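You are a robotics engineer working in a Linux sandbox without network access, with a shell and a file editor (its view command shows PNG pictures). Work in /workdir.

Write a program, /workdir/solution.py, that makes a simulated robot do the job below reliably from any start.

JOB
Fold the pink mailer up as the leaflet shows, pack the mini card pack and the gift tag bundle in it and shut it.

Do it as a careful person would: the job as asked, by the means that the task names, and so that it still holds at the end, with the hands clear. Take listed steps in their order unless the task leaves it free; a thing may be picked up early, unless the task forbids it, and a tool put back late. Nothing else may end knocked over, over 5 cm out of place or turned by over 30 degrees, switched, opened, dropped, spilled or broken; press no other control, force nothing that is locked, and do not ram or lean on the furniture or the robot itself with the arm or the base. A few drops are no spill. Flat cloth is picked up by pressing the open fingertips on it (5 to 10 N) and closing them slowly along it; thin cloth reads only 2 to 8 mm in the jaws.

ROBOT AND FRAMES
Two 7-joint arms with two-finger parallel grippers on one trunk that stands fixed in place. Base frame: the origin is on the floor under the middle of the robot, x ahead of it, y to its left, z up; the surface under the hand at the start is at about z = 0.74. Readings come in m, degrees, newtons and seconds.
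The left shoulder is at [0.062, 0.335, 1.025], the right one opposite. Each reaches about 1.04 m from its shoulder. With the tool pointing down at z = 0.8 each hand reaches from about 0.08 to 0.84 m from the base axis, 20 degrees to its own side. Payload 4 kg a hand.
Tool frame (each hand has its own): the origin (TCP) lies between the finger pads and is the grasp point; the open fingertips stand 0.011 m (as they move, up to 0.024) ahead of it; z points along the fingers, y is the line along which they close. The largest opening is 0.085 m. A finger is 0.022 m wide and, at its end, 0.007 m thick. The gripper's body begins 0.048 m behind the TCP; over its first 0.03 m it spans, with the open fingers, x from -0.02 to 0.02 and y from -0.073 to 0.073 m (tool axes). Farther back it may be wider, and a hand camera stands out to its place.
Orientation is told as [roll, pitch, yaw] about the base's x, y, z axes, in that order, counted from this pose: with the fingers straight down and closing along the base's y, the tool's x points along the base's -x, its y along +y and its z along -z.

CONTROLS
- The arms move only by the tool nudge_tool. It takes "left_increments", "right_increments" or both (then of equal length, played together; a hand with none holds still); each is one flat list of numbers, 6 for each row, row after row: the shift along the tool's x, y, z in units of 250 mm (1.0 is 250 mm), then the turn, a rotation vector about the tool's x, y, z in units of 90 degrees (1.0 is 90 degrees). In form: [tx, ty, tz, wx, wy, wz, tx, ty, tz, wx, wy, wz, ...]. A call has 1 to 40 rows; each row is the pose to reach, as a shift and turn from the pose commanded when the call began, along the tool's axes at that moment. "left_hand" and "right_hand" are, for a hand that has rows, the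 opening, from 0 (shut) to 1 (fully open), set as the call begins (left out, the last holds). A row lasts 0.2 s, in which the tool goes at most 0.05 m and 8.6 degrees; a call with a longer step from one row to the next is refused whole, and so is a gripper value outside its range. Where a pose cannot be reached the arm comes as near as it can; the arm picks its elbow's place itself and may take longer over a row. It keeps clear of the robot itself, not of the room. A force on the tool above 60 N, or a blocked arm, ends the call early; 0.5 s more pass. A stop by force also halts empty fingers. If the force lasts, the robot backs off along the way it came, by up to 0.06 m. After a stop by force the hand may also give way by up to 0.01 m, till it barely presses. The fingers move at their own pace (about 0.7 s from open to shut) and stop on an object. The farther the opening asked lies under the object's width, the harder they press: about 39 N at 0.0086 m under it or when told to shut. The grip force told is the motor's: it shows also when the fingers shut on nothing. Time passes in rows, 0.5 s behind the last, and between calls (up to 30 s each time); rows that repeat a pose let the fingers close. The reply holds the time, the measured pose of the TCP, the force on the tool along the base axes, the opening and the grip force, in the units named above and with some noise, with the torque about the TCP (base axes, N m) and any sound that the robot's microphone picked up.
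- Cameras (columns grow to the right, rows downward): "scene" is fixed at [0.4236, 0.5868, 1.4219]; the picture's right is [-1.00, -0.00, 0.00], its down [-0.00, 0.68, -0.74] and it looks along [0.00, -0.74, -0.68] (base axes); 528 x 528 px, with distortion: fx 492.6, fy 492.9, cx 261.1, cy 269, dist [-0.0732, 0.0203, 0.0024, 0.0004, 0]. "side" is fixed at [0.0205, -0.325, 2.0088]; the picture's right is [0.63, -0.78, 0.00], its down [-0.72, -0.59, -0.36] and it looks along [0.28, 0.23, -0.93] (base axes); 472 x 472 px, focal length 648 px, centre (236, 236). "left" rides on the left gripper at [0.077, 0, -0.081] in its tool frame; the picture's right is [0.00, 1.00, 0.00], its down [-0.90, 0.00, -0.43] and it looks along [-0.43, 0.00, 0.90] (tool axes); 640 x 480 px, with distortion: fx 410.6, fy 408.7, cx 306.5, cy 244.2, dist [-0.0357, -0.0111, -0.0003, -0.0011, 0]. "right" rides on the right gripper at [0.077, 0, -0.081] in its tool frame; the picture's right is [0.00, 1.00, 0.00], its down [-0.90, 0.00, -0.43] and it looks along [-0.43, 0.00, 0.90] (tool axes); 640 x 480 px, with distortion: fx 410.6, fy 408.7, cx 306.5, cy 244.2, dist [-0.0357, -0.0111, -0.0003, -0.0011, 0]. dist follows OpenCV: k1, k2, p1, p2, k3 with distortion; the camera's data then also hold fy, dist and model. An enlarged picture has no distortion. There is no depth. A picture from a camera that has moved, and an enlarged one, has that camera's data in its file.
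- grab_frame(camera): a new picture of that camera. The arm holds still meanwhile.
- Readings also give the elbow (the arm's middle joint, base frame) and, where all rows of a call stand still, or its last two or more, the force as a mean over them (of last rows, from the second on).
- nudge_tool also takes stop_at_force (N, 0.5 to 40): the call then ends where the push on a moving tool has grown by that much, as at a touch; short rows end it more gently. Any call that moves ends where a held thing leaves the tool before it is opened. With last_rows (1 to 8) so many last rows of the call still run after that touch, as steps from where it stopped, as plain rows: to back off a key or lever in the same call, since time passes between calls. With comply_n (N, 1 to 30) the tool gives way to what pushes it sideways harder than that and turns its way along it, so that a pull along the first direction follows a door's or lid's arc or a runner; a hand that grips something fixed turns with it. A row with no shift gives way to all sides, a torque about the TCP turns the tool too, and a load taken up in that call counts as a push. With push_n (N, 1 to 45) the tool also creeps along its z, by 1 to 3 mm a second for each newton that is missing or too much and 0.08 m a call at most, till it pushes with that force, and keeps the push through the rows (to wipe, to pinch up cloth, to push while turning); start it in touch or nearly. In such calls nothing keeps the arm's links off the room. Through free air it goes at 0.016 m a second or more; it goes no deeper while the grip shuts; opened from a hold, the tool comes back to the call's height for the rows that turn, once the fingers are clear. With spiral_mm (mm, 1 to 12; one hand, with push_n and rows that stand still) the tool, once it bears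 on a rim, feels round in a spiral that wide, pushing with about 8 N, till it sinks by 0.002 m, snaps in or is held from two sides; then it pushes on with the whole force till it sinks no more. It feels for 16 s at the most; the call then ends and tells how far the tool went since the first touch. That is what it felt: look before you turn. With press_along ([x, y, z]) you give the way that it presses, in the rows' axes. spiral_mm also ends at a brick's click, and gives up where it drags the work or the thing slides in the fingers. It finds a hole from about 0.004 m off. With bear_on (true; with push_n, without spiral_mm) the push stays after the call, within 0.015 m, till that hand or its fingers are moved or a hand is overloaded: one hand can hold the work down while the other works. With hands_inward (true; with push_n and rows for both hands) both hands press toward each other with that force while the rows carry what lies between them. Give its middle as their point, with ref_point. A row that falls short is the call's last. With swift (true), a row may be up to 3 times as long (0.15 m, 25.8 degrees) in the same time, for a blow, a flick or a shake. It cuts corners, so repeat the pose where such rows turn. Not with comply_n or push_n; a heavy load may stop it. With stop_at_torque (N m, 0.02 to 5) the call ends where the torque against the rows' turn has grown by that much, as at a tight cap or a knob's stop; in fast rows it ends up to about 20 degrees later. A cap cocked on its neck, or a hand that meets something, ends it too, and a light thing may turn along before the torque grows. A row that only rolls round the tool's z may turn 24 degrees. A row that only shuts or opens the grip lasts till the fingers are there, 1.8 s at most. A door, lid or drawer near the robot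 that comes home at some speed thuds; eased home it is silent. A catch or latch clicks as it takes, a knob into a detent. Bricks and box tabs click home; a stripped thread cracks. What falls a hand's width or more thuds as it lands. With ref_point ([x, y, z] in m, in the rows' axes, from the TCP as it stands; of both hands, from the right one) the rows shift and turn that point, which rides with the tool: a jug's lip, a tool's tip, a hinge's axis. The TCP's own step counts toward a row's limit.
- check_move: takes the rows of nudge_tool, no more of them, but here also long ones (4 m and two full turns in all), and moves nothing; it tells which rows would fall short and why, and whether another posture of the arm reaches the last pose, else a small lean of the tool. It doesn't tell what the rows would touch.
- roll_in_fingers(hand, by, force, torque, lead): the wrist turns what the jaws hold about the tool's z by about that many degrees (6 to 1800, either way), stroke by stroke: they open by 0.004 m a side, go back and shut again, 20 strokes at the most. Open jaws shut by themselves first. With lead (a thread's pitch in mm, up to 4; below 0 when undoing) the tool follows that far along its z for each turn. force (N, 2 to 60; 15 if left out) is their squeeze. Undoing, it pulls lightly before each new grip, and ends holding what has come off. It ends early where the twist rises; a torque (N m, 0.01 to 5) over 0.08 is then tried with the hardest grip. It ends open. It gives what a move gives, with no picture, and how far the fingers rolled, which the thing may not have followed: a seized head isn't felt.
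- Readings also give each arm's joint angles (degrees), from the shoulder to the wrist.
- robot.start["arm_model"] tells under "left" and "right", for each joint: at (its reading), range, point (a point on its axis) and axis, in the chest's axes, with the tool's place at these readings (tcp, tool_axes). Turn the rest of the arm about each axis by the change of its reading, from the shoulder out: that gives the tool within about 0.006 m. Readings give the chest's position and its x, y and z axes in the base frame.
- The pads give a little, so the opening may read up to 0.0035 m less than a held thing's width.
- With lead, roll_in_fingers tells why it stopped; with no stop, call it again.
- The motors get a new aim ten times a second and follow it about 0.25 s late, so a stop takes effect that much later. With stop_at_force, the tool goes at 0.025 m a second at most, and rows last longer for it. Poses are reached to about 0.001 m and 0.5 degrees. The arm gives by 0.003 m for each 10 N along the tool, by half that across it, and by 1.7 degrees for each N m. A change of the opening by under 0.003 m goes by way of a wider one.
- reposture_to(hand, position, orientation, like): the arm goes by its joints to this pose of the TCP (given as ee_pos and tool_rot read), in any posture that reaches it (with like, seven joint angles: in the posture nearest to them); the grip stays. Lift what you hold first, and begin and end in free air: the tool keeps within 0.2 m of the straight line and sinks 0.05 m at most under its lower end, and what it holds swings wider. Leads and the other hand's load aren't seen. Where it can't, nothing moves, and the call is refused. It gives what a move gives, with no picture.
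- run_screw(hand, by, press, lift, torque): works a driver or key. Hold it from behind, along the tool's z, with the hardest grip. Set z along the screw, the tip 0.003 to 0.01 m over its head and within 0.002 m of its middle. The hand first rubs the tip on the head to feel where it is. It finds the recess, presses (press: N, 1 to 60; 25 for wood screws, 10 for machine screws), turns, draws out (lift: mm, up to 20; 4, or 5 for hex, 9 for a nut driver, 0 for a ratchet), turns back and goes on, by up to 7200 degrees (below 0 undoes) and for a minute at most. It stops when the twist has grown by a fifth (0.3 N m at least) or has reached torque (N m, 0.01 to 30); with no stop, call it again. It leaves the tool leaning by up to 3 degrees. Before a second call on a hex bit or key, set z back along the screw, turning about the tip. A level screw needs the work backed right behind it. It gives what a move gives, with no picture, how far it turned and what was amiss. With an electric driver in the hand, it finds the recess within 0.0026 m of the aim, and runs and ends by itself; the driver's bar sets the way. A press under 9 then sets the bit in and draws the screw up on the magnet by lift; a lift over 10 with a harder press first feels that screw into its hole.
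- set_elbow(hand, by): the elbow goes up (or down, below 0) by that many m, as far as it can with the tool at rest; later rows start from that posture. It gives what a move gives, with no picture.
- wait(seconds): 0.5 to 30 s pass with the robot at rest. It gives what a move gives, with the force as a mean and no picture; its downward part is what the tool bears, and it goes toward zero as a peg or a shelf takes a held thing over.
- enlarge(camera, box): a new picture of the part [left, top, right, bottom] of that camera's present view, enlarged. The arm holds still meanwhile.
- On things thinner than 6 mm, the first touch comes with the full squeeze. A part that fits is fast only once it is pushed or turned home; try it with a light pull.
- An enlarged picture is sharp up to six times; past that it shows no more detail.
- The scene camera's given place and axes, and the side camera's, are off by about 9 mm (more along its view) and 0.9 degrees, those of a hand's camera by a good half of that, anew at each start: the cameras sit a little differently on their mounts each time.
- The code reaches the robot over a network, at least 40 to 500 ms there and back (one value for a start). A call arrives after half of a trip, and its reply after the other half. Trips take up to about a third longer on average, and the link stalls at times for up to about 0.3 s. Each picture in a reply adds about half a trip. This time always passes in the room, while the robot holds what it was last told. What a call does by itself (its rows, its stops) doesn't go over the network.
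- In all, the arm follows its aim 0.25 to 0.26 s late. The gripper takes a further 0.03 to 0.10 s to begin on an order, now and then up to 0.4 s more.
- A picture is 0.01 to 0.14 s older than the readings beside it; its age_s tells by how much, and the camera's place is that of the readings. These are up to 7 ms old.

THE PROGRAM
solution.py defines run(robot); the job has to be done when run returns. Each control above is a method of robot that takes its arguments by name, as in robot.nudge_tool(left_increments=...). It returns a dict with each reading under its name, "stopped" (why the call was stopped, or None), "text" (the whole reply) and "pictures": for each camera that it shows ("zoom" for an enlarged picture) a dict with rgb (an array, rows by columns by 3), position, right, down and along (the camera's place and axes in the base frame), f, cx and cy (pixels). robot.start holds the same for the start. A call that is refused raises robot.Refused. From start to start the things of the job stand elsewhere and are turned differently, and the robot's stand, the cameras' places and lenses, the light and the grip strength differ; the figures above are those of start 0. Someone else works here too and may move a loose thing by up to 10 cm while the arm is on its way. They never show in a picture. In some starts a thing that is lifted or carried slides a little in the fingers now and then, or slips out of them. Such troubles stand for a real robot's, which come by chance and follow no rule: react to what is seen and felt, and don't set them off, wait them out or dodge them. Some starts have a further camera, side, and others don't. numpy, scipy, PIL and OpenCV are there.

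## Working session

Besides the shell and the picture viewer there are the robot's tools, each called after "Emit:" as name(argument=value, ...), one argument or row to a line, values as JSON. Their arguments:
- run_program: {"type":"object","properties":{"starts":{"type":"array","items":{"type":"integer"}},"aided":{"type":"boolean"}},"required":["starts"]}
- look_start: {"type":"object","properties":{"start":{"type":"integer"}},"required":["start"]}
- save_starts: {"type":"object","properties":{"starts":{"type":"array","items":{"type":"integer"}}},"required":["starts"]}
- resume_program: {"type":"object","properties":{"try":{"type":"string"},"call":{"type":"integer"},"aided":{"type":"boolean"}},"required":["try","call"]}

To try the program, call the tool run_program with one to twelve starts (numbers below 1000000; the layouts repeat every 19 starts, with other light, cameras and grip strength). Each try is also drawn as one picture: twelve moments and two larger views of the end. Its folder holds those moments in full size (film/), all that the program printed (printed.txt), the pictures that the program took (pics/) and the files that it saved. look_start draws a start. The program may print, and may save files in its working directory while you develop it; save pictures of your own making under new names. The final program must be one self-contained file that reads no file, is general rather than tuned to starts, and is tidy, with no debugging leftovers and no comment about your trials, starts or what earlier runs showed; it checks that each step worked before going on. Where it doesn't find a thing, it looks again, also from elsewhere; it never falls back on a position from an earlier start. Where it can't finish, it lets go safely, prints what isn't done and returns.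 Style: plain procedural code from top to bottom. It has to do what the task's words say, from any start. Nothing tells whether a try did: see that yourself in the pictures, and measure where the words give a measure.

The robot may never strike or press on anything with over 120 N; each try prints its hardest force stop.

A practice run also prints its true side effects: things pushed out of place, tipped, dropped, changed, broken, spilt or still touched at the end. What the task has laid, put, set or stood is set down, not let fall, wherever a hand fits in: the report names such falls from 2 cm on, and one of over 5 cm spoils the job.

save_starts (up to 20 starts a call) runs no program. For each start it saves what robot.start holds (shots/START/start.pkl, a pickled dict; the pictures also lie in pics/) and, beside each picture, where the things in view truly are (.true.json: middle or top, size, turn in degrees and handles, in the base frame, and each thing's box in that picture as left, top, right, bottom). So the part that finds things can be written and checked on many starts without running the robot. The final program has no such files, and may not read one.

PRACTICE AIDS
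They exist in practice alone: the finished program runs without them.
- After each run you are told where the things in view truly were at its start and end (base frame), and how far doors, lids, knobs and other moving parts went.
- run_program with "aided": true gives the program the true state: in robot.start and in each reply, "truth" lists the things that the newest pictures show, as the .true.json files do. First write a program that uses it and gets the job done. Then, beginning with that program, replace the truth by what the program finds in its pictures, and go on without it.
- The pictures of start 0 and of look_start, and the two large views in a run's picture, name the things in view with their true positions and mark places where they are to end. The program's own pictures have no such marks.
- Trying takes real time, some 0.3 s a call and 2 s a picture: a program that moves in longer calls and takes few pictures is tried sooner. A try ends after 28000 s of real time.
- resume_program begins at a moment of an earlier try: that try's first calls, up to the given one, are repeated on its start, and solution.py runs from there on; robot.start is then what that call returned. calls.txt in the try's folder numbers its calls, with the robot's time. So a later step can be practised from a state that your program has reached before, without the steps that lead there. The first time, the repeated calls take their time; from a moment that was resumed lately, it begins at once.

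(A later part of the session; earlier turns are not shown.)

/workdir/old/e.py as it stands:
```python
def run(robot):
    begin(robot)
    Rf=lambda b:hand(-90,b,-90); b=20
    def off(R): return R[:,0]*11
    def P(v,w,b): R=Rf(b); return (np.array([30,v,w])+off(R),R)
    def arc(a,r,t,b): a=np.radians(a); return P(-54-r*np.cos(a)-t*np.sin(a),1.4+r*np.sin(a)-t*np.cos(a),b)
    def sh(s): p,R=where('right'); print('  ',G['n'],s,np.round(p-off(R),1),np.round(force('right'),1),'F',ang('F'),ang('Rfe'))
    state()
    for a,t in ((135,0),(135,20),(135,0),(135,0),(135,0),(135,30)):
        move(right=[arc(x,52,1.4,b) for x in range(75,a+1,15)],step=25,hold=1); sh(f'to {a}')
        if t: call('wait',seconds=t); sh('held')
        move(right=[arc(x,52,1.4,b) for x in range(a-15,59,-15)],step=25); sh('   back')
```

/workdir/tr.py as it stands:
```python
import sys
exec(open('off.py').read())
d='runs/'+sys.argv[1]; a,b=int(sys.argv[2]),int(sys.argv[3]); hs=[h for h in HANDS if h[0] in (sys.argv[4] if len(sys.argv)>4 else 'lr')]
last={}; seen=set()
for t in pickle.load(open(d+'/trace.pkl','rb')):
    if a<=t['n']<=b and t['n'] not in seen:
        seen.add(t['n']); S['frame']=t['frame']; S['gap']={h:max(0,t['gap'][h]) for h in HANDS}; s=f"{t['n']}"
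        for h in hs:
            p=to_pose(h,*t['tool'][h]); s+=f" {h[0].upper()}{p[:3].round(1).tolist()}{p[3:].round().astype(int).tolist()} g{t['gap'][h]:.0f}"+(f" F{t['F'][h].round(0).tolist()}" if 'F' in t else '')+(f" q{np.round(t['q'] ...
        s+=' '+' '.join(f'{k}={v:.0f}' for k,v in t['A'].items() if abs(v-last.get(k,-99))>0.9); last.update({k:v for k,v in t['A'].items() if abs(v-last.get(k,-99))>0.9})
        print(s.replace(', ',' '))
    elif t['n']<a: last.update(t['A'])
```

Emit:
resume_program(
  try="051_start3",
  call=266,
  aided=true,
)

```text
start 3: the program ran to its end; ended at 621 s after 62 calls; force stops 0; side effects: none; picture: runs/052_start3/film.png
truly, at the start (base frame, m): pink mailer middle [0.478, -0.097, 0.741], turned -58.0 degrees; mini card pack middle [0.358, 0.314, 0.749], turned -133.0 degrees; pink mailer inside top [0.482, -0.095, 0.743], turned -58.0 degrees; gift tag bundle middle [0.46, -0.333, 0.749], turned -111.0 degrees; pink mailer left lid wing middle [0.565, 0.076, 0.741], turned to 0.0 degrees (shut 90.0, open 0.0); pink mailer left back ear middle [0.489, 0.039, 0.741], turned to 0.0 degrees (shut 90.0, open 0.0); pink mailer lid middle [0.618, -0.008, 0.741], turned to -0.0 degrees (shut 90.0, open 0.0); pink mailer back wall middle [0.549, -0.052, 0.741], turned to -0.0 degrees (shut 90.0, open 0.0); pink mailer left outer wall middle [0.415, 0.003, 0.741], turned to -0.0 degrees (shut 90.0, open 0.0); pink mailer left wall top middle [0.397, 0.031, 0.741], turned to 0.0 degrees (shut 90.0, open 0.0); pink mailer left inner wall middle [0.38, 0.058, 0.741], turned to 0.0 degrees (shut 90.0, open 0.0); pink mailer tuck flap middle [0.684, 0.034, 0.741], turned to -0.0 degrees (shut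 90.0, open 0.0); pink mailer right front ear middle [0.467, -0.232, 0.741], turned to -0.0 degrees (shut 90.0, open 0.0); pink mailer right outer wall middle [0.542, -0.196, 0.741], turned to -0.0 degrees (shut 90.0, open 0.0); pink mailer right wall top middle [0.559, -0.224, 0.741], turned to 0.0 degrees (shut 90.0, open 0.0); pink mailer right inner wall middle [0.577, -0.251, 0.741], turned to 0.0 degrees (shut 90.0, open 0.0)
truly, at the end (base frame, m): pink mailer middle [0.299, 0.045, 0.741], turned -115.0 degrees; mini card pack middle [0.325, 0.078, 0.752], turned 155.0 degrees; pink mailer inside top [0.303, 0.043, 0.743], turned -115.0 degrees; gift tag bundle middle [0.284, 0.007, 0.752], turned -25.0 degrees; pink mailer tuck flap middle [0.297, 0.046, 0.909], turned to 53.4 degrees (shut 90.0, open 0.0); pink mailer left lid wing middle [0.375, 0.118, 0.851], turned to 1.2 degrees (shut 90.0, open 0.0); pink mailer lid middle [0.333, 0.029, 0.851], turned to 15.6 degrees (shut 90.0, open 0.0); pink mailer left wall top middle [0.336, 0.122, 0.801], turned to 89.7 degrees (shut 90.0, open 0.0); pink mailer right lid wing middle [0.29, -0.06, 0.851], turned to 2.7 degrees (shut 90.0, open 0.0); pink mailer left inner wall middle [0.334, 0.118, 0.772], turned to 89.6 degrees (shut 90.0, open 0.0); pink mailer left outer wall middle [0.337, 0.125, 0.771], turned to 89.5 degrees (shut 90.0, open 0.0); pink mailer left back ear middle [0.363, 0.109, 0.769], turned to 89.5 degrees (shut 90.0, open 0.0); pink mailer left front ear middle [0.306, 0.136, 0.772], turned to 89.4 degrees (shut 90.0, open 0.0); pink mailer back wall middle [0.347, 0.022, 0.771], turned to 91.3 degrees (shut 90.0, open 0.0); pink mailer front wall middle [0.248, 0.069, 0.771], turned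 to 84.5 degrees (shut 90.0, open 0.0); pink mailer right wall top middle [0.263, -0.032, 0.8], turned to 92.9 degrees (shut 90.0, open 0.0)
truly, parts that move: pink mailer left lid wing turns from 90 (shut) to 0 (open) degrees: 0 at the start, 0 to 2.1 on the way, 1.2 at the end; pink mailer left back ear turns from 90 (shut) to 0 (open) degrees: 0 at the start, -38 to 163.7 on the way, 89.5 at the end; pink mailer lid turns from 90 (shut) to 0 (open) degrees: -0 at the start, -0 to 39.5 on the way, 15.6 at the end; pink mailer back wall turns from 90 (shut) to 0 (open) degrees: -0 at the start, -0.1 to 150.8 on the way, 91.3 at the end; pink mailer left outer wall turns from 90 (shut) to 0 (open) degrees: -0 at the start, -0 to 90.4 on the way, 89.5 at the end; pink mailer left wall top turns from 90 (shut) to 0 (open) degrees: 0 at the start, -0.8 to 93.6 on the way, 89.7 at the end; pink mailer left inner wall turns from 90 (shut) to 0 (open) degrees: 0 at the start, 0 to 109.7 on the way, 89.6 at the end; pink mailer tuck flap turns from 90 (shut) to 0 (open) degrees: -0 at the start, -0 to 103.6 on the way, 53.4 at the end
```

```bash
cd /workdir && ./lg; python3 tr.py 052_start3 284 330 lr | cut -c1-200
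```

```text
06:38:17
runs/052_start3
>@271 box[447 1 -89] err[-0.9 1.7 -0.3] m4 F=87 B=86 Li=88 Lo=90 Ri=88/86 Ro=89 | grli.l >@276 box[448 1 -90] err[-0.7 1.7 0.0] m3 lid=5 | fotu.r >@282 box[449 0 -90] err[-1.2 1.6 -0.2] m4 B=89/85 lid=-1/5 tuck=52 | hosiwa.l >@289 box[449 0 -89] err[-0.4 1.6 -0.0] m5 B=85 | fowi.r >@295 box[413 -4 -108] err[-0.1 1.3 0.4] m7 lid=-1/1 Ro=86 tuck=38/50 Rw=7/3 |  ! 297 ['right hand out of reach approached as far as the arm can: row 10 (row 10: joint 4 at its end (1 is at the shoulder); short by 0.006 m and 3.0 degrees)'] |  ! 299 ['right hand out of reach approached as far as the arm can: row 1 (row 1: joint 4 at its end (1 is at the shoulder); short by 0.017 m and 8.0 degrees)'] | fowi.r >@301 box[386 9 -127] err[-1.2 0.9 -3.4] m4 F=84/87 lid=2 tuck=27/50 Rw=90/3 |  ! 304 ['right hand out of reach approached as far as the arm can: row 4 (row 4: joint 4 at its end (1 is at the shoulder); short by 0.02 m and 7.0 degrees)'] |  ! 305 ['right hand out of reach approached as far as the arm can: row 1 (row 1: joint 4 at its end (1 is at the shoulder); short by 0.016 m and 4.0 degrees)'] |  ! 306 ['right hand out of reach approached as far as the arm can: row 1 (row 1: joint 4 at its end (1 is at the shoulder); short by 0.0 m and 0.0 degrees)'] | hosiwa.r >@308 box[388 9 -124] m9 F=87 Ro=89 tuck=27/50 Rw=90/3 |  ! 309 ['left hand out of reach approached as far as the arm can: row 8 (row 8: joint 6 7 at its end (1 is at the shoulder); short by 0.007 m and 1.0 degrees)'] |  ! 310 ['the left upper arm leant on something up to 27 N' 'stopped in row 14 (left hand): the arm was blocked (upper arm on something outside); the commanded pose is now the measured one'] |  ! 311 ['the left upper arm leant on something up to 8 N'] |  ! 312 ['the left upper arm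 leant on something up to 42 N' 'stopped in row 2 (left hand): the arm was blocked (upper arm on something outside); the commanded pose is now the measured one'] |  ! 313 ['the left upper arm leant on something up to 5 N'] | fowi.l >@314 box[352 18 -108] err[-3.9 3.1 0.2] m7 F=91 B=75/85 lid=14/1 Lo=102 tuck=39/50 Rw=102/3 Lw=92/1 |  ! 321 ['stopped in row 4 (left hand): the held thing left the tool; the commanded pose is now the measured one'] |  ! 324 ['right hand out of reach approached as far as the arm can: row 3 (row 3: joint 4 at its end (1 is at the shoulder); short by 0.004 m and 1.0 degrees)'] |  ! 325 ['right hand out of reach approached as far as the arm can: row 1 (row 1: joint 4 at its end (1 is at the shoulder); short by 0.005 m and 2.0 degrees)'] | clli.l >@327 box[294 50 -116] err[-5.4 5.2 -0.1] m10 F=91/84 B=69/91 lid=48/16 Lo=102/90 tuck=48/53 Rw=102/3 Lw=92/1 | FAILED the lid did not stay shut | 328  STATE F=84 B=91 lid=16 tuck=53 Lfe=89 Lbe=90 Lo=90 Lt=90 Li=90 Lw=1 Rt=93 Rw=3 | box [2.0 7.0 1.0] yaw -115.0 tilt 0
284 L[170.7 11.1 111.6][30 70 0] g40 F[-0.0 0.0 -0.0] R[175.1 33.4 185.0][12 22 14] g85 F[0.0 1.0 0.0] 
285 L[83.9 1.2 78.8][0 70 0] g0 F[0.0 0.0 1.0] R[175.2 33.5 185.0][12 22 14] g85 F[-1.0 -1.0 0.0] 
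286 L[84.1 0.9 71.9][0 70 0] g0 F[0.0 0.0 -0.0] R[175.2 33.5 185.0][12 22 14] g85 F[0.0 1.0 -1.0] 
287 L[83.9 0.8 63.6][0 74 0] g0 F[3.0 -2.0 26.0] R[175.2 33.1 185.2][12 22 14] g85 F[-0.0 1.0 -1.0] Lo=90
288 L[84.0 0.8 63.6][0 73 0] g0 F[2.0 -2.0 26.0] R[175.3 34.8 184.7][12 22 14] g85 F[1.0 -1.0 0.0] 
289 L[84.0 0.8 63.6][0 73 0] g0 F[2.0 -2.0 26.0] R[175.3 34.8 184.7][12 22 14] g85 F[1.0 -1.0 0.0] 
290 L[83.8 1.4 50.4][0 72 0] g0 F[0.0 1.0 0.0] R[100.6 90.2 118.9][0 72 10] g0 F[0.0 0.0 -1.0] Lo=90
291 L[83.8 1.3 50.5][0 72 0] g0 F[0.0 0.0 -0.0] R[45.0 44.0 120.8][0 72 -18] g0 F[0.0 0.0 0.0] 
292 L[83.7 1.3 50.5][0 72 0] g0 F[-0.0 -0.0 -0.0] R[45.2 44.1 120.9][0 72 -18] g0 F[0.0 1.0 -0.0] 
293 L[83.8 1.3 50.5][0 72 0] g0 F[-0.0 -0.0 -0.0] R[190.4 10.0 160.4][5 45 5] g0 F[-0.0 0.0 0.0] 
294 L[83.9 1.4 50.5][0 72 0] g0 F[-0.0 1.0 -1.0] R[175.4 34.0 185.3][12 22 14] g85 F[1.0 0.0 -1.0] 
295 L[83.9 1.4 50.5][0 72 0] g0 F[-0.0 1.0 -1.0] R[175.4 34.0 185.3][12 22 14] g85 F[1.0 0.0 -1.0] 
296 L[94.6 7.2 50.5][18 68 -23] g0 F[-1.0 0.0 0.0] R[100.6 91.6 119.1][0 72 10] g0 F[-1.0 0.0 -0.0] 
297 L[94.6 7.1 50.5][18 68 -23] g0 F[1.0 -0.0 0.0] R[70.6 30.9 119.9][0 72 -9] g0 F[0.0 0.0 1.0] 
298 L[94.4 7.1 50.5][18 68 -23] g0 F[0.0 -0.0 1.0] R[70.6 31.0 120.1][0 72 -9] g0 F[1.0 -0.0 -1.0] 
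299 L[94.4 7.1 50.5][18 68 -23] g0 F[-0.0 0.0 -0.0] R[69.7 31.3 119.9][0 72 -9] g0 F[-0.0 0.0 0.0] 
300 L[94.5 7.1 50.5][18 68 -23] g0 F[-0.0 1.0 1.0] R[175.7 34.4 185.7][12 22 14] g85 F[-0.0 -0.0 0.0] 
301 L[94.5 7.1 50.5][18 68 -23] g0 F[-0.0 1.0 1.0] R[175.7 34.4 185.7][12 22 14] g85 F[-0.0 -0.0 0.0] 
302 L[98.2 4.5 65.4][38 57 -44] g0 F[0.0 -0.0 -0.0] R[147.7 119.9 185.3][-7 16 21] g85 F[-0.0 1.0 -1.0] 
303 L[170.2 0.5 99.1][0 60 0] g0 F[-0.0 0.0 0.0] R[147.7 119.9 185.4][-7 16 20] g85 F[0.0 0.0 0.0] 
304 L[170.5 0.2 99.3][0 60 0] g0 F[0.0 0.0 0.0] R[148.0 64.6 144.8][-4 40 11] g0 F[-1.0 0.0 0.0] 
305 L[170.4 0.3 99.4][0 60 0] g0 F[1.0 -0.0 -1.0] R[147.8 64.7 144.8][-4 40 11] g0 F[0.0 1.0 -0.0] 
306 L[170.5 0.2 99.4][0 60 0] g0 F[-0.0 -0.0 0.0] R[146.4 64.4 141.4][-4 40 12] g0 F[-0.0 0.0 0.0] 
307 L[174.9 36.1 184.8][12 22 14] g85 F[0.0 1.0 0.0] R[146.5 64.8 141.2][-4 40 12] g0 F[-0.0 1.0 -1.0] 
308 L[174.9 36.1 184.8][12 22 14] g85 F[0.0 1.0 0.0] R[146.5 64.8 141.2][-4 40 12] g0 F[-0.0 1.0 -1.0] 
309 L[161.7 95.3 120.6][0 71 10] g0 F[0.0 -0.0 0.0] R[150.8 54.7 141.2][-1 40 9] g0 F[-0.0 0.0 0.0] 
310 L[59.0 31.3 124.2][-1 71 -13] g0 F[-0.0 1.0 0.0] R[150.7 54.6 141.2][-1 40 9] g0 F[0.0 -0.0 0.0] Lw=2
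311 L[59.0 31.3 124.3][-1 71 -13] g0 F[-0.0 0.0 -0.0] R[150.8 54.6 141.2][-1 40 9] g0 F[0.0 0.0 -1.0] 
312 L[54.0 34.5 125.0][-1 71 -15] g0 F[-1.0 -0.0 1.0] R[150.7 54.7 141.1][-1 40 9] g0 F[0.0 0.0 -0.0] 
313 L[174.9 34.2 185.2][12 22 14] g85 F[0.0 1.0 0.0] R[150.8 54.7 141.2][-1 40 9] g0 F[-1.0 -0.0 -0.0] 
314 L[174.9 34.2 185.2][12 22 14] g85 F[0.0 1.0 0.0] R[150.8 54.7 141.2][-1 40 9] g0 F[-1.0 -0.0 -0.0] 
315 L[-10.0 53.3 186.2][90 0 24] g59 F[-1.0 0.0 -1.0] R[157.6 47.9 141.2][15 41 -2] g0 F[-2.0 1.0 0.0] 
316 L[-11.4 -13.7 84.9][91 0 -13] g62 F[0.0 1.0 21.0] R[157.7 47.7 141.2][15 41 -2] g0 F[1.0 0.0 -0.0] B=91 lid=38 tuck=104
317 L[-11.4 -8.3 87.3][90 0 -8] g64 F[5.0 6.0 33.0] R[157.7 47.7 141.3][15 41 -2] g0 F[-0.0 -0.0 0.0] tuck=102
318 L[-12.3 -56.0 83.6][90 0 -8] g83 F[0.0 7.0 23.0] R[157.6 47.8 141.2][15 41 -2] g0 F[1.0 -1.0 -0.0] F=84 lid=37 tuck=80
319 L[-11.9 -59.7 81.8][90 0 -8] g86 F[2.0 10.0 25.0] R[157.7 48.0 141.2][15 41 -2] g0 F[0.0 1.0 1.0] lid=40 tuck=76
320 L[-11.1 -64.7 89.3][90 0 -6] g75 F[-0.0 4.0 15.0] R[157.7 47.9 141.2][15 41 -2] g0 F[-0.0 -0.0 0.0] lid=27 tuck=89
322 L[-11.1 -65.0 156.8][90 0 -6] g66 F[-0.0 1.0 -0.0] R[157.6 48.0 141.2][15 41 -2] g0 F[-0.0 0.0 0.0] lid=17 tuck=54
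323 L[-11.1 -65.0 156.8][90 0 -6] g66 F[-0.0 0.0 0.0] R[157.9 48.6 170.1][15 41 -2] g0 F[-0.0 0.0 -1.0] 
324 L[48.4 -42.7 159.7][66 7 -4] g66 F[0.0 -1.0 0.0] R[161.5 35.5 159.2][11 42 -1] g0 F[-0.0 -1.0 0.0] lid=14
325 L[63.3 -39.3 161.6][60 12 -3] g85 F[-0.0 0.0 -1.0] R[170.0 35.1 167.9][10 42 -1] g84 F[0.0 0.0 0.0] lid=16
326 L[63.3 -39.3 161.6][60 12 -3] g85 F[-0.0 0.0 -1.0] R[170.0 35.1 167.9][10 42 -1] g84 F[0.0 0.0 0.0] 
327 L[63.3 -39.3 161.6][60 12 -3] g85 F[-0.0 0.0 -1.0] R[170.0 35.1 167.9][10 42 -1] g84 F[0.0 0.0 0.0] 
328 L[54.0 19.1 161.6][68 12 -5] g85 F[-0.0 0.0 -1.0] R[167.8 122.9 167.9][3 42 5] g84 F[0.0 0.0 0.0] 
```

```bash
cd /workdir && ls && wc -l [a-e]_*.py dev.py e.py e_full.py && cat mk lg && cat a_motion.py && cat dev.py e.py e_full.py
```

```text
a_motion.py
b_vision.py
c_find.py
c_ops.py
chk.py
d_job.py
dev.py
dry.py
e.py
e_full.py
geo.py
lg
mk
off.py
old
pics
runs
shots
solution.py
start0
t10.py
t11.py
t12.py
t13.py
t14.py
t15.py
t2.py
t3.py
t5.py
t6.py
t7.py
t8.py
t9.py
tr.py
v
zs
  204 a_motion.py
  288 b_vision.py
  243 c_find.py
  265 c_ops.py
  175 d_job.py
    4 e_full.py
  115 dev.py
    4 e.py
    4 e_full.py
 1302 total
#!/usr/bin/env python3
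import sys,pickle,glob
res=None
if len(sys.argv)>2:
    d=glob.glob('/workdir/runs/'+(sys.argv[1] if '_' in sys.argv[1] else '%03d_*'%int(sys.argv[1])))[0]; res=pickle.load(open(d+'/kept.pkl','rb'))[int(sys.argv[2])]; print(d)
src=''.join(open(f).read() for f in sorted(glob.glob('/workdir/[a-d]_*.py')))
open('/workdir/solution.py','w').write('RESUME=%r\n'%res+src+open('/workdir/dev.py').read()+open('/workdir/e.py').read())
compile(open('/workdir/solution.py').read(),'s','exec')
#!/bin/bash
date +%T; cd /workdir; for d in $(ls -d runs/* | tail -${1:-1}); do echo $d; cat $d/log.txt; done
import re

import cv2
import numpy as np
from scipy.ndimage import map_coordinates
from scipy.optimize import least_squares
from scipy.spatial.transform import Rotation

HANDS = ("left", "right")
SIDE = {"left": -1, "right": 1}
OTHER = {"left": "right", "right": "left"}
U, V, W = np.eye(3)
CARD = 2.8
GIVE = 0.5
S = {}


class Failed(Exception):
    """A step that could not be done."""


def attempts(trouble, count=3):
    """Counts the tries at a step and gives up after the last."""
    yield from range(count)
    raise Failed(trouble)


# ---------------------------------------------------------------- motion

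def turn(axis, degrees):
    return Rotation.from_rotvec(np.asarray(axis, float) * np.radians(degrees)).as_matrix()


def sin(degrees):
    return np.sin(np.radians(degrees))


def cos(degrees):
    return np.cos(np.radians(degrees))


def wrap(degrees, period=360):
    return (degrees + period / 2) % period - period / 2


def tip_ahead(gap):
    """How far the fingertips stand ahead of the TCP."""
    return np.sqrt(57.5 ** 2 - (gap / 2 - 5.7) ** 2) - 33.2


def axes_of(pose):
    """Tool axes of a pose, on the hand's own side."""
    twist, out, back = pose[3:]
    upright = np.array([[0, -1, 0], [-1, 0, 0], [0, 0, -1.0]])
    return turn([-back, out, 0], 1) @ turn(W, -twist) @ upright


def at(point, twist, out=0, back=0, x=0, y=0):
    """The pose that puts the fingertips' point (x, y) at the given place."""
    pose = np.array([*point, twist, out, back], float)
    pose[:3] -= axes_of(pose) @ [x, y, 0]
    return pose


def shifted(pose, *shift):
    return pose + np.r_[shift, np.zeros(6 - len(shift))]


def frame_axes(hand):
    return turn(W, S["frame"][3]) @ np.diag([SIDE[hand], 1, 1])


def to_tool(hand, pose):
    """TCP and tool axes in the base frame."""
    axes = frame_axes(hand) @ axes_of(pose) @ np.diag([1, SIDE[hand], 1])
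    tip = S["frame"][:3] + frame_axes(hand) @ pose[:3]
    return tip - axes[:, 2] * tip_ahead(S["gap"][hand]), axes


def to_pose(hand, tcp, axes):
    tip = frame_axes(hand).T @ (tcp + axes[:, 2] * tip_ahead(S["gap"][hand]) - S["frame"][:3])
    axes = frame_axes(hand).T @ axes
    wrist = -axes[:, 2]
    lean = wrist[:2] * np.degrees(np.arccos(min(wrist[2], 1))) / max(np.hypot(*wrist[:2]), 1e-9)
    camera = turn([lean[1], -lean[0], 0], 1) @ axes[:, 0]
    twist = (np.degrees(np.arctan2(-camera[0], -camera[1])) + 50) % 360 - 50
    return np.r_[tip, twist, lean]


def measured(hand):
    reply = S["reply"]
    axes = Rotation.from_euler("xyz", reply[hand + "_tool_rot"], degrees=True).as_matrix() @ np.diag([-1, 1, -1])
    return np.array(reply[hand + "_ee_pos"]) * 1000, axes


def where(hand):
    return to_pose(hand, *measured(hand))


def aim(hand):
    return to_pose(hand, *S["aim"][hand])


def force(hand):
    return frame_axes(hand).T @ np.array(S["reply"][hand + "_ft_force"])


def width(hand):
    return S["reply"][hand + "_gripper_width"] * 1000


def call(name, **arguments):
    reply = getattr(S["robot"], name)(**arguments)
    if "left_ee_pos" in reply:
        S["reply"] = reply
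    S["clicks"] += "".join(re.findall("heard:.*", reply["text"])).count("click")
    return reply


def move(paths, gaps=None, step=45, rest=0, press=None, **options):
    """Lead the hands through their lists of poses together; tell whether they got to the end."""
    paths = dict(paths)
    for hand in paths:
        if hand in S["loaded"] and np.linalg.norm(force(hand)) < 2.2:
            S["aim"][hand] = measured(hand)
            S["loaded"].discard(hand)
    for hand, gap in (gaps or {}).items():
        paths.setdefault(hand, [aim(hand)])
        S["gap"][hand] = gap
        options[hand + "_hand"] = gap / 85
    rows = {hand: [S["aim"][hand]] for hand in paths}
    for i in range(max(len(path) for path in paths.values())):
        legs = {hand: (to_pose(hand, *rows[hand][-1]), np.asarray(path[min(i, len(path) - 1)], float))
                for hand, path in paths.items()}
        count = 1
        for hand, (a, b) in legs.items():
            tools = [to_tool(hand, a + (b - a) * t) for t in np.linspace(0, 1, 9)]
            for (p, first), (q, second) in zip(tools, tools[1:]):
                angle = np.degrees(Rotation.from_matrix(first.T @ second).magnitude())
                count = max(count, int(8 * max(np.linalg.norm(q - p) / step, angle / 8.2)) + 1)
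        for hand, (a, b) in legs.items():
            rows[hand] += [to_tool(hand, a + (b - a) * (j + 1) / count) for j in range(count)]
    rows = {hand: row[1:] + row[-1:] * rest for hand, row in rows.items()}
    for first in range(0, len(rows[hand]), 40):
        arguments = dict(options)
        for hand in rows:
            origin, axes = S["aim"][hand]
            part = rows[hand][first:first + 40]
            arguments[hand + "_increments"] = [
                float(value) for p, turned in part
                for value in np.r_[axes.T @ (p - origin) / 250,
                                   Rotation.from_matrix(axes.T @ turned).as_rotvec() / (np.pi / 2)]]
            if press is not None:
                arguments["press_along"] = [float(value) for value in axes.T @ frame_axes(hand) @ press]
            S["aim"][hand] = part[-1]
        reply = call("nudge_tool", **arguments)
        short = bool(reply["stopped"]) or "out of reach" in reply["text"]
        if short or "push_n" in options:
            for hand in rows:
                tcp, axes = measured(hand)
                S["aim"][hand] = tcp - GIVE * np.array(reply[hand + "_ft_force"]), axes
                S["loaded"].add(hand)
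        slipped = re.search(r"row (\d+).*left the tool", reply["text"])
        if slipped and not S["carrying"]:
            left = {hand: [to_pose(hand, *row) for row in rows[hand][first + int(slipped[1]) - 1:]] for hand in rows}
            return move(left, step=step, press=press, **options)
        if short:
            return False
    return True


def use_frame(frame):
    S["frame"] = np.array(frame, float)


def table_frame():
    use_frame([0, 0, S["box"][2], -90])


def over(hand, point, height, twist=0, out=0, back=0):
    """The pose above a point of the table, in the table's frame."""
    return np.array([-point[1] * SIDE[hand], point[0], height, twist, out, back], float)


def reposture(hand, pose, like):
    """Go to a pose by the joints, so that the arm is in a known posture."""
    tcp, axes = to_tool(hand, pose)
    angles = Rotation.from_matrix(axes @ np.diag([-1, 1, -1])).as_euler("xyz", degrees=True)
    try:
        call("reposture_to", hand=hand, position=(tcp / 1000).tolist(), orientation=angles.tolist(), like=like)
    except S["robot"].Refused:
        return False
    S["aim"][hand] = measured(hand)
    S["loaded"].add(hand)
    return True


def begin(robot):
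    S.clear()
    S.update(robot=robot, reply=robot.start, loaded=set(), carrying=False, clicks=0, folds={}, box=np.array([470, 80, 740, 0.0]),
             mount={hand: np.zeros(6) for hand in HANDS}, items={}, packed=[], locked=[])
    table_frame()
    S["gap"] = {hand: max(0, width(hand)) for hand in HANDS}
    S["aim"] = {hand: measured(hand) for hand in HANDS}

# ---- dev hooks
import pickle
np.set_printoptions(suppress=True,linewidth=200)
LOG=[]; KEPT={}; T={}; TRACE=[]
def log(*a):
    LOG.append(' '.join(str(x) for x in a).replace(', ',' ')); open('log.txt','w').write(' | '.join(LOG).replace('  ',' ')+'\n')
SH={'front wall':'F','back wall':'B','lid':'lid','tuck flap':'tuck'}
for _s in('left','right'):
    for _a,_b in(('front ear','fe'),('back ear','be'),('outer wall','o'),('wall top','t'),('inner wall','i'),('lid wing','w')): SH[_s+' '+_a]=_s[0].upper()+_b
def note(t):
    if t: T.clear()
    for x in (t['things'] if isinstance(t,dict) else t or []): T[x['name'].replace('pink mailer ','')]=x
def angles(): return {SH[n]:T[n]['now'] for n in SH if n in T}
_call=call
def call(name,**k):
    r=_call(name,**k); S['n']=S.get('n',0)+1; note(r.get('truth'))
    odd=[l for l in r['text'].split('\n') if not any(l.startswith(s) for s in('clock','left_','right_','chest','left joints','right joints'))]
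    odd=[o for o in odd if 'as was asked' not in o and 'stops so far' not in o]
    if odd and odd[0].startswith('heard: click click') and len(odd)==1: PEND.append('cc')
    elif odd and name not in('grab_frame','enlarge'): log('   !',S['n'],[o[:48] if o.startswith('stopped in') and 'as was asked' in o else o[:200] for o in odd])
    if name!='nudge_tool': keep()
    return r
def keep():
    KEPT[S['n']]=pickle.dumps({k:v for k,v in S.items() if k not in('robot','reply')}); pickle.dump(KEPT,open('kept.pkl','wb'))
    TRACE.append(dict(n=S['n'],box=S['box'].copy(),folds=dict(S['folds']),mount=dict(S['mount']),T=dict(T),frame=S['frame'].copy(),tool={h:measured(h) for h in HANDS},gap={h:width(h) for h in HANDS},A=angles(),F={h:force(h) for h in HANDS},q={h:S['reply'][h+'_joint angles'] for h in HANDS})); pickle.dump(TRACE,open('trace.pkl','wb'))
_move=move
def move(paths,*a,**k):
    ok=_move(paths,*a,**k); keep()
    if S.get('verbose',False): show('',[h for h in HANDS if h in paths or h in (k.get('gaps') or {})])
    return ok
LAST={}
def show(tag='',hs=HANDS):
    s=f"{S['n']:3d} {S['reply']['clock']:.0f}s {tag}"
    for h in hs:
        p=where(h); s+=f" {h[0].upper()}{np.round(p[:3],1).tolist()}{np.round(p[3:]).astype(int).tolist()} F{np.round(force(h),1).tolist()}"+(f" g{width(h):.0f}" if S['gap'][h] or width(h)>0.5 else '')
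    A=angles(); s+=' '+' '.join(f'{n}={v:.0f}' for n,v in A.items() if abs(v-LAST.get(n,0))>0.9); LAST.update({n:v for n,v in A.items() if abs(v-LAST.get(n,0))>0.9})
    log(s)
def state(cam='side'):
    if cam: call('grab_frame',camera=cam)
    s=' '.join(f'{n}={v:.0f}' for n,v in angles().items() if abs(v)>0.9); m=T.get('pink mailer')
    if m: s+=f" | box {np.round(frame_axes('right').T@(np.array(m['centre'])*1000-S['frame'][:3])).tolist()} yaw {m['yaw']} tilt {m['tilt']}"
    log(S['n'],'   STATE',s)
def true_frame(cam='side'):
    import geo_panels
def reframe(cam='side'):
    if cam: call('grab_frame',camera=cam)
    P={'right inner wall':(183.1,0),'left inner wall':(-183.1,0),'right outer wall':(118,0),'left outer wall':(-118,0),'right wall top':(151,0),'left wall top':(-151,0),'back wall':(0,83.5),'lid':(0,165.4),'tuck flap':(0,243.6),'left back ear':(-108.6,82.1),'right back ear':(108.6,82.1),'pink mailer':(0,0),'left lid wing':(-98.6,166),'right lid wing':(98.6,166)}
    a=[P[k] for k in P if k in T and T[k]['centre'][2]<0.7435]; b=[T[k]['centre'][:2] for k in P if k in T and T[k]['centre'][2]<0.7435]
    Q={'front wall':(0,-54),'back wall':(0,54),'right outer wall':(88.3,0),'left outer wall':(-88.3,0)}
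    a+=[Q[k] for k in Q if k in T]; b+=[T[k]['pivot'][:2] for k in Q if k in T]
    a=np.array(a)@[1,1j]; b=np.array(b)@[1000,1000j]
    if len(a)<3: m=T['pink mailer']; S['frame']=np.array([m['centre'][0]*1000,m['centre'][1]*1000,740,m['yaw']])
    else:
        e=((b-b.mean())*np.conj(a-a.mean())).sum(); e/=abs(e); o=b.mean()-e*a.mean(); S['frame']=np.array([o.real,o.imag,740,np.degrees(np.angle(e))])
    log(S['n'],'   frame',S['frame'].round(1).tolist(),len(a)); keep()
def snap(box,cam='scene'): return call('enlarge',camera=cam,box=box)
def start(robot):
    if 'left_ee_pos' not in robot.start: robot.start.update({k:v for k,v in robot.wait(seconds=0.5).items() if k!='pictures'}); extra=1
    else: extra=0
    begin(robot); S['side']='side' in robot.start.get('pictures',{}); S['n']=0; note(robot.start.get('truth'))
    if RESUME: S.update(pickle.loads(RESUME))
    S['n']+=extra

def true_box():
    P={'right inner wall':(183.1,0),'left inner wall':(-183.1,0),'right outer wall':(118,0),'left outer wall':(-118,0),'right wall top':(151,0),'left wall top':(-151,0),'back wall':(0,83.5),'lid':(0,165.4),'tuck flap':(0,243.6),'left back ear':(-108.6,82.1),'right back ear':(108.6,82.1),'pink mailer':(0,0),'left lid wing':(-98.6,166),'right lid wing':(98.6,166)}
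    a=[P[k] for k in P if k in T and T[k]['centre'][2]<0.7425]; b=[T[k]['centre'][:2] for k in P if k in T and T[k]['centre'][2]<0.7425]
    Q={'front wall':(0,-54),'back wall':(0,54),'right outer wall':(88.3,0),'left outer wall':(-88.3,0)}
    a+=[Q[k] for k in Q if k in T]; b+=[T[k]['pivot'][:2] for k in Q if k in T]
    if len(a)<2: return np.full(4,np.nan)
    a=np.array(a)@[1,1j]; b=np.array(b)@[1000,1000j]
    e=((b-b.mean())*np.conj(a-a.mean())).sum(); e/=abs(e); o=b.mean()-e*a.mean(); return np.array([o.real,o.imag,740,np.degrees(np.angle(e))])
def qs(): return ' '.join(h[0]+str(np.round(S['reply'][h+'_joint angles']).astype(int).tolist()) for h in HANDS)
def boxline():
    e=S['box']-true_box(); e[3]=wrap(e[3]); return f"box{S['box'].round(1).tolist()}"+(f" err{e[[0,1,3]].round(1).tolist()}" if T else '')
def traced(name,extra):
    f=globals()[name]
    def g(*a,**k):
        r=f(*a,**k); keep(); log(S['n'],f"{S['reply']['clock']:.0f}s",name,*[np.round(x,0).tolist() if not isinstance(x,(str,tuple,list)) else x if isinstance(x,str) else ''.join(y[0] for y in x) for x in a[:1 if name=='locate' else 3]],extra(r)); return r
    globals()[name]=g
def inbox(p): return None if p is None else np.r_[turn(W,S['box'][3]).T@(p[:3]-S['box'][:3]),wrap(p[3]-S['box'][3],180),p[4]*100].round().astype(int).tolist()
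def tbox(n): return inbox(np.r_[np.array(T[n]['centre'])*1000+W*9,T[n]['yaw'],T[n]['tilt']/100]) if n in T else ''
FN={'front':'F','back':'B','lid':'lid','tuck':'tuck'}
for _s in HANDS:
    for _a,_b in(('fe','front ear'),('be','back ear'),('o','outer'),('t','top'),('i','inner'),('w','wing')): FN[_s+' '+_b]=_s[0].upper()+_a
PREV={}
def foldline():
    A=angles(); o=[]
    for k,v in S['folds'].items():
        t=A.get(FN[k])
        if k not in S['locked'] and (abs(v-PREV.get(k,0))>1.9 or t is not None and abs(t-v)>2.5): PREV[k]=v; o.append(f"{FN[k]}={v:.0f}"+(f"/{t:.0f}" if t is not None and abs(t-v)>1.5 else ''))
    return ' '.join(o)
def boxline():
    e=S['box']-true_box(); e[3]=wrap(e[3]); return f"box{S['box'][[0,1,3]].round().astype(int).tolist()}"+(f" err{e[[0,1,3]].round(1).tolist()}" if T and np.abs(e[[0,1,3]]).max()>1 else '')
def traced(name,extra):
    f=globals()[name]
    def g(*a,**k):
        r=f(*a,**k); keep(); x=extra(r)
        if x is None: PEND.append(''.join(w[:2] for w in name.split('_'))+''.join('.'+y[0] for y in a[:1] if isinstance(y,str)))
        else: log(*PEND,f"{name if name!='locate' else '>'}@{S['n']}",x); PEND.clear()
        return r
    globals()[name]=g
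PEND=[]
traced('survey',lambda r:f"{boxline()} foot {S['foot']:.0f} {[p[[0,1,3]].round().astype(int).tolist() for p in S['items'].values()]}")
traced('calibrate',lambda r:boxline())
traced('square_up',lambda r:boxline())
traced('pick',lambda r:f"w{width(r):.1f} {where(r)[:4].round().astype(int).tolist()}")
traced('seek',lambda r:str([p[[0,1,3]].round().astype(int).tolist() for p in S['items'].values()]))
def moved():
    b=boxline(); p=S.get('pbox'); S['pbox']=S['box'].copy()
    return b if p is None or np.abs(p-S['box']).max()>3 or 'err' in b else ''
traced('locate',lambda r:f"{moved()} m{mismatch(r,S['box'],S['folds'])*100:.0f} {foldline()}")
for _n in 'drag start_front_wall raise_back_wall overfold_back_wall raise_front_wall fold_ears grip_front_wall straighten_back_wall raise_side roll_side latch_side grip_lid fold_tuck fold_wing hold_side_wall close_lid'.split(): traced(_n,lambda r:None)
traced('in_fingers',lambda r:f"{r} {[tbox(n) for n in ITEMS if n in T]}")
traced('put_in',lambda r:f"{[(inbox(S['items'][n]),tbox(n)) for n in S['packed'][-1:]]}")
def run(robot):
    start(robot)
    try: shut(); log(*PEND,'DONE',f"{S['reply']['clock']:.0f}s"); state('left')
    except (Failed,robot.Refused) as e: log(*PEND,'FAILED',e); state('scene')
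def run(robot):
    start(robot)
    try: job(); log(*PEND,'DONE',f"{S['reply']['clock']:.0f}s"); state('left')
    except (Failed,robot.Refused) as e: log(*PEND,'FAILED',e); state('scene')
```

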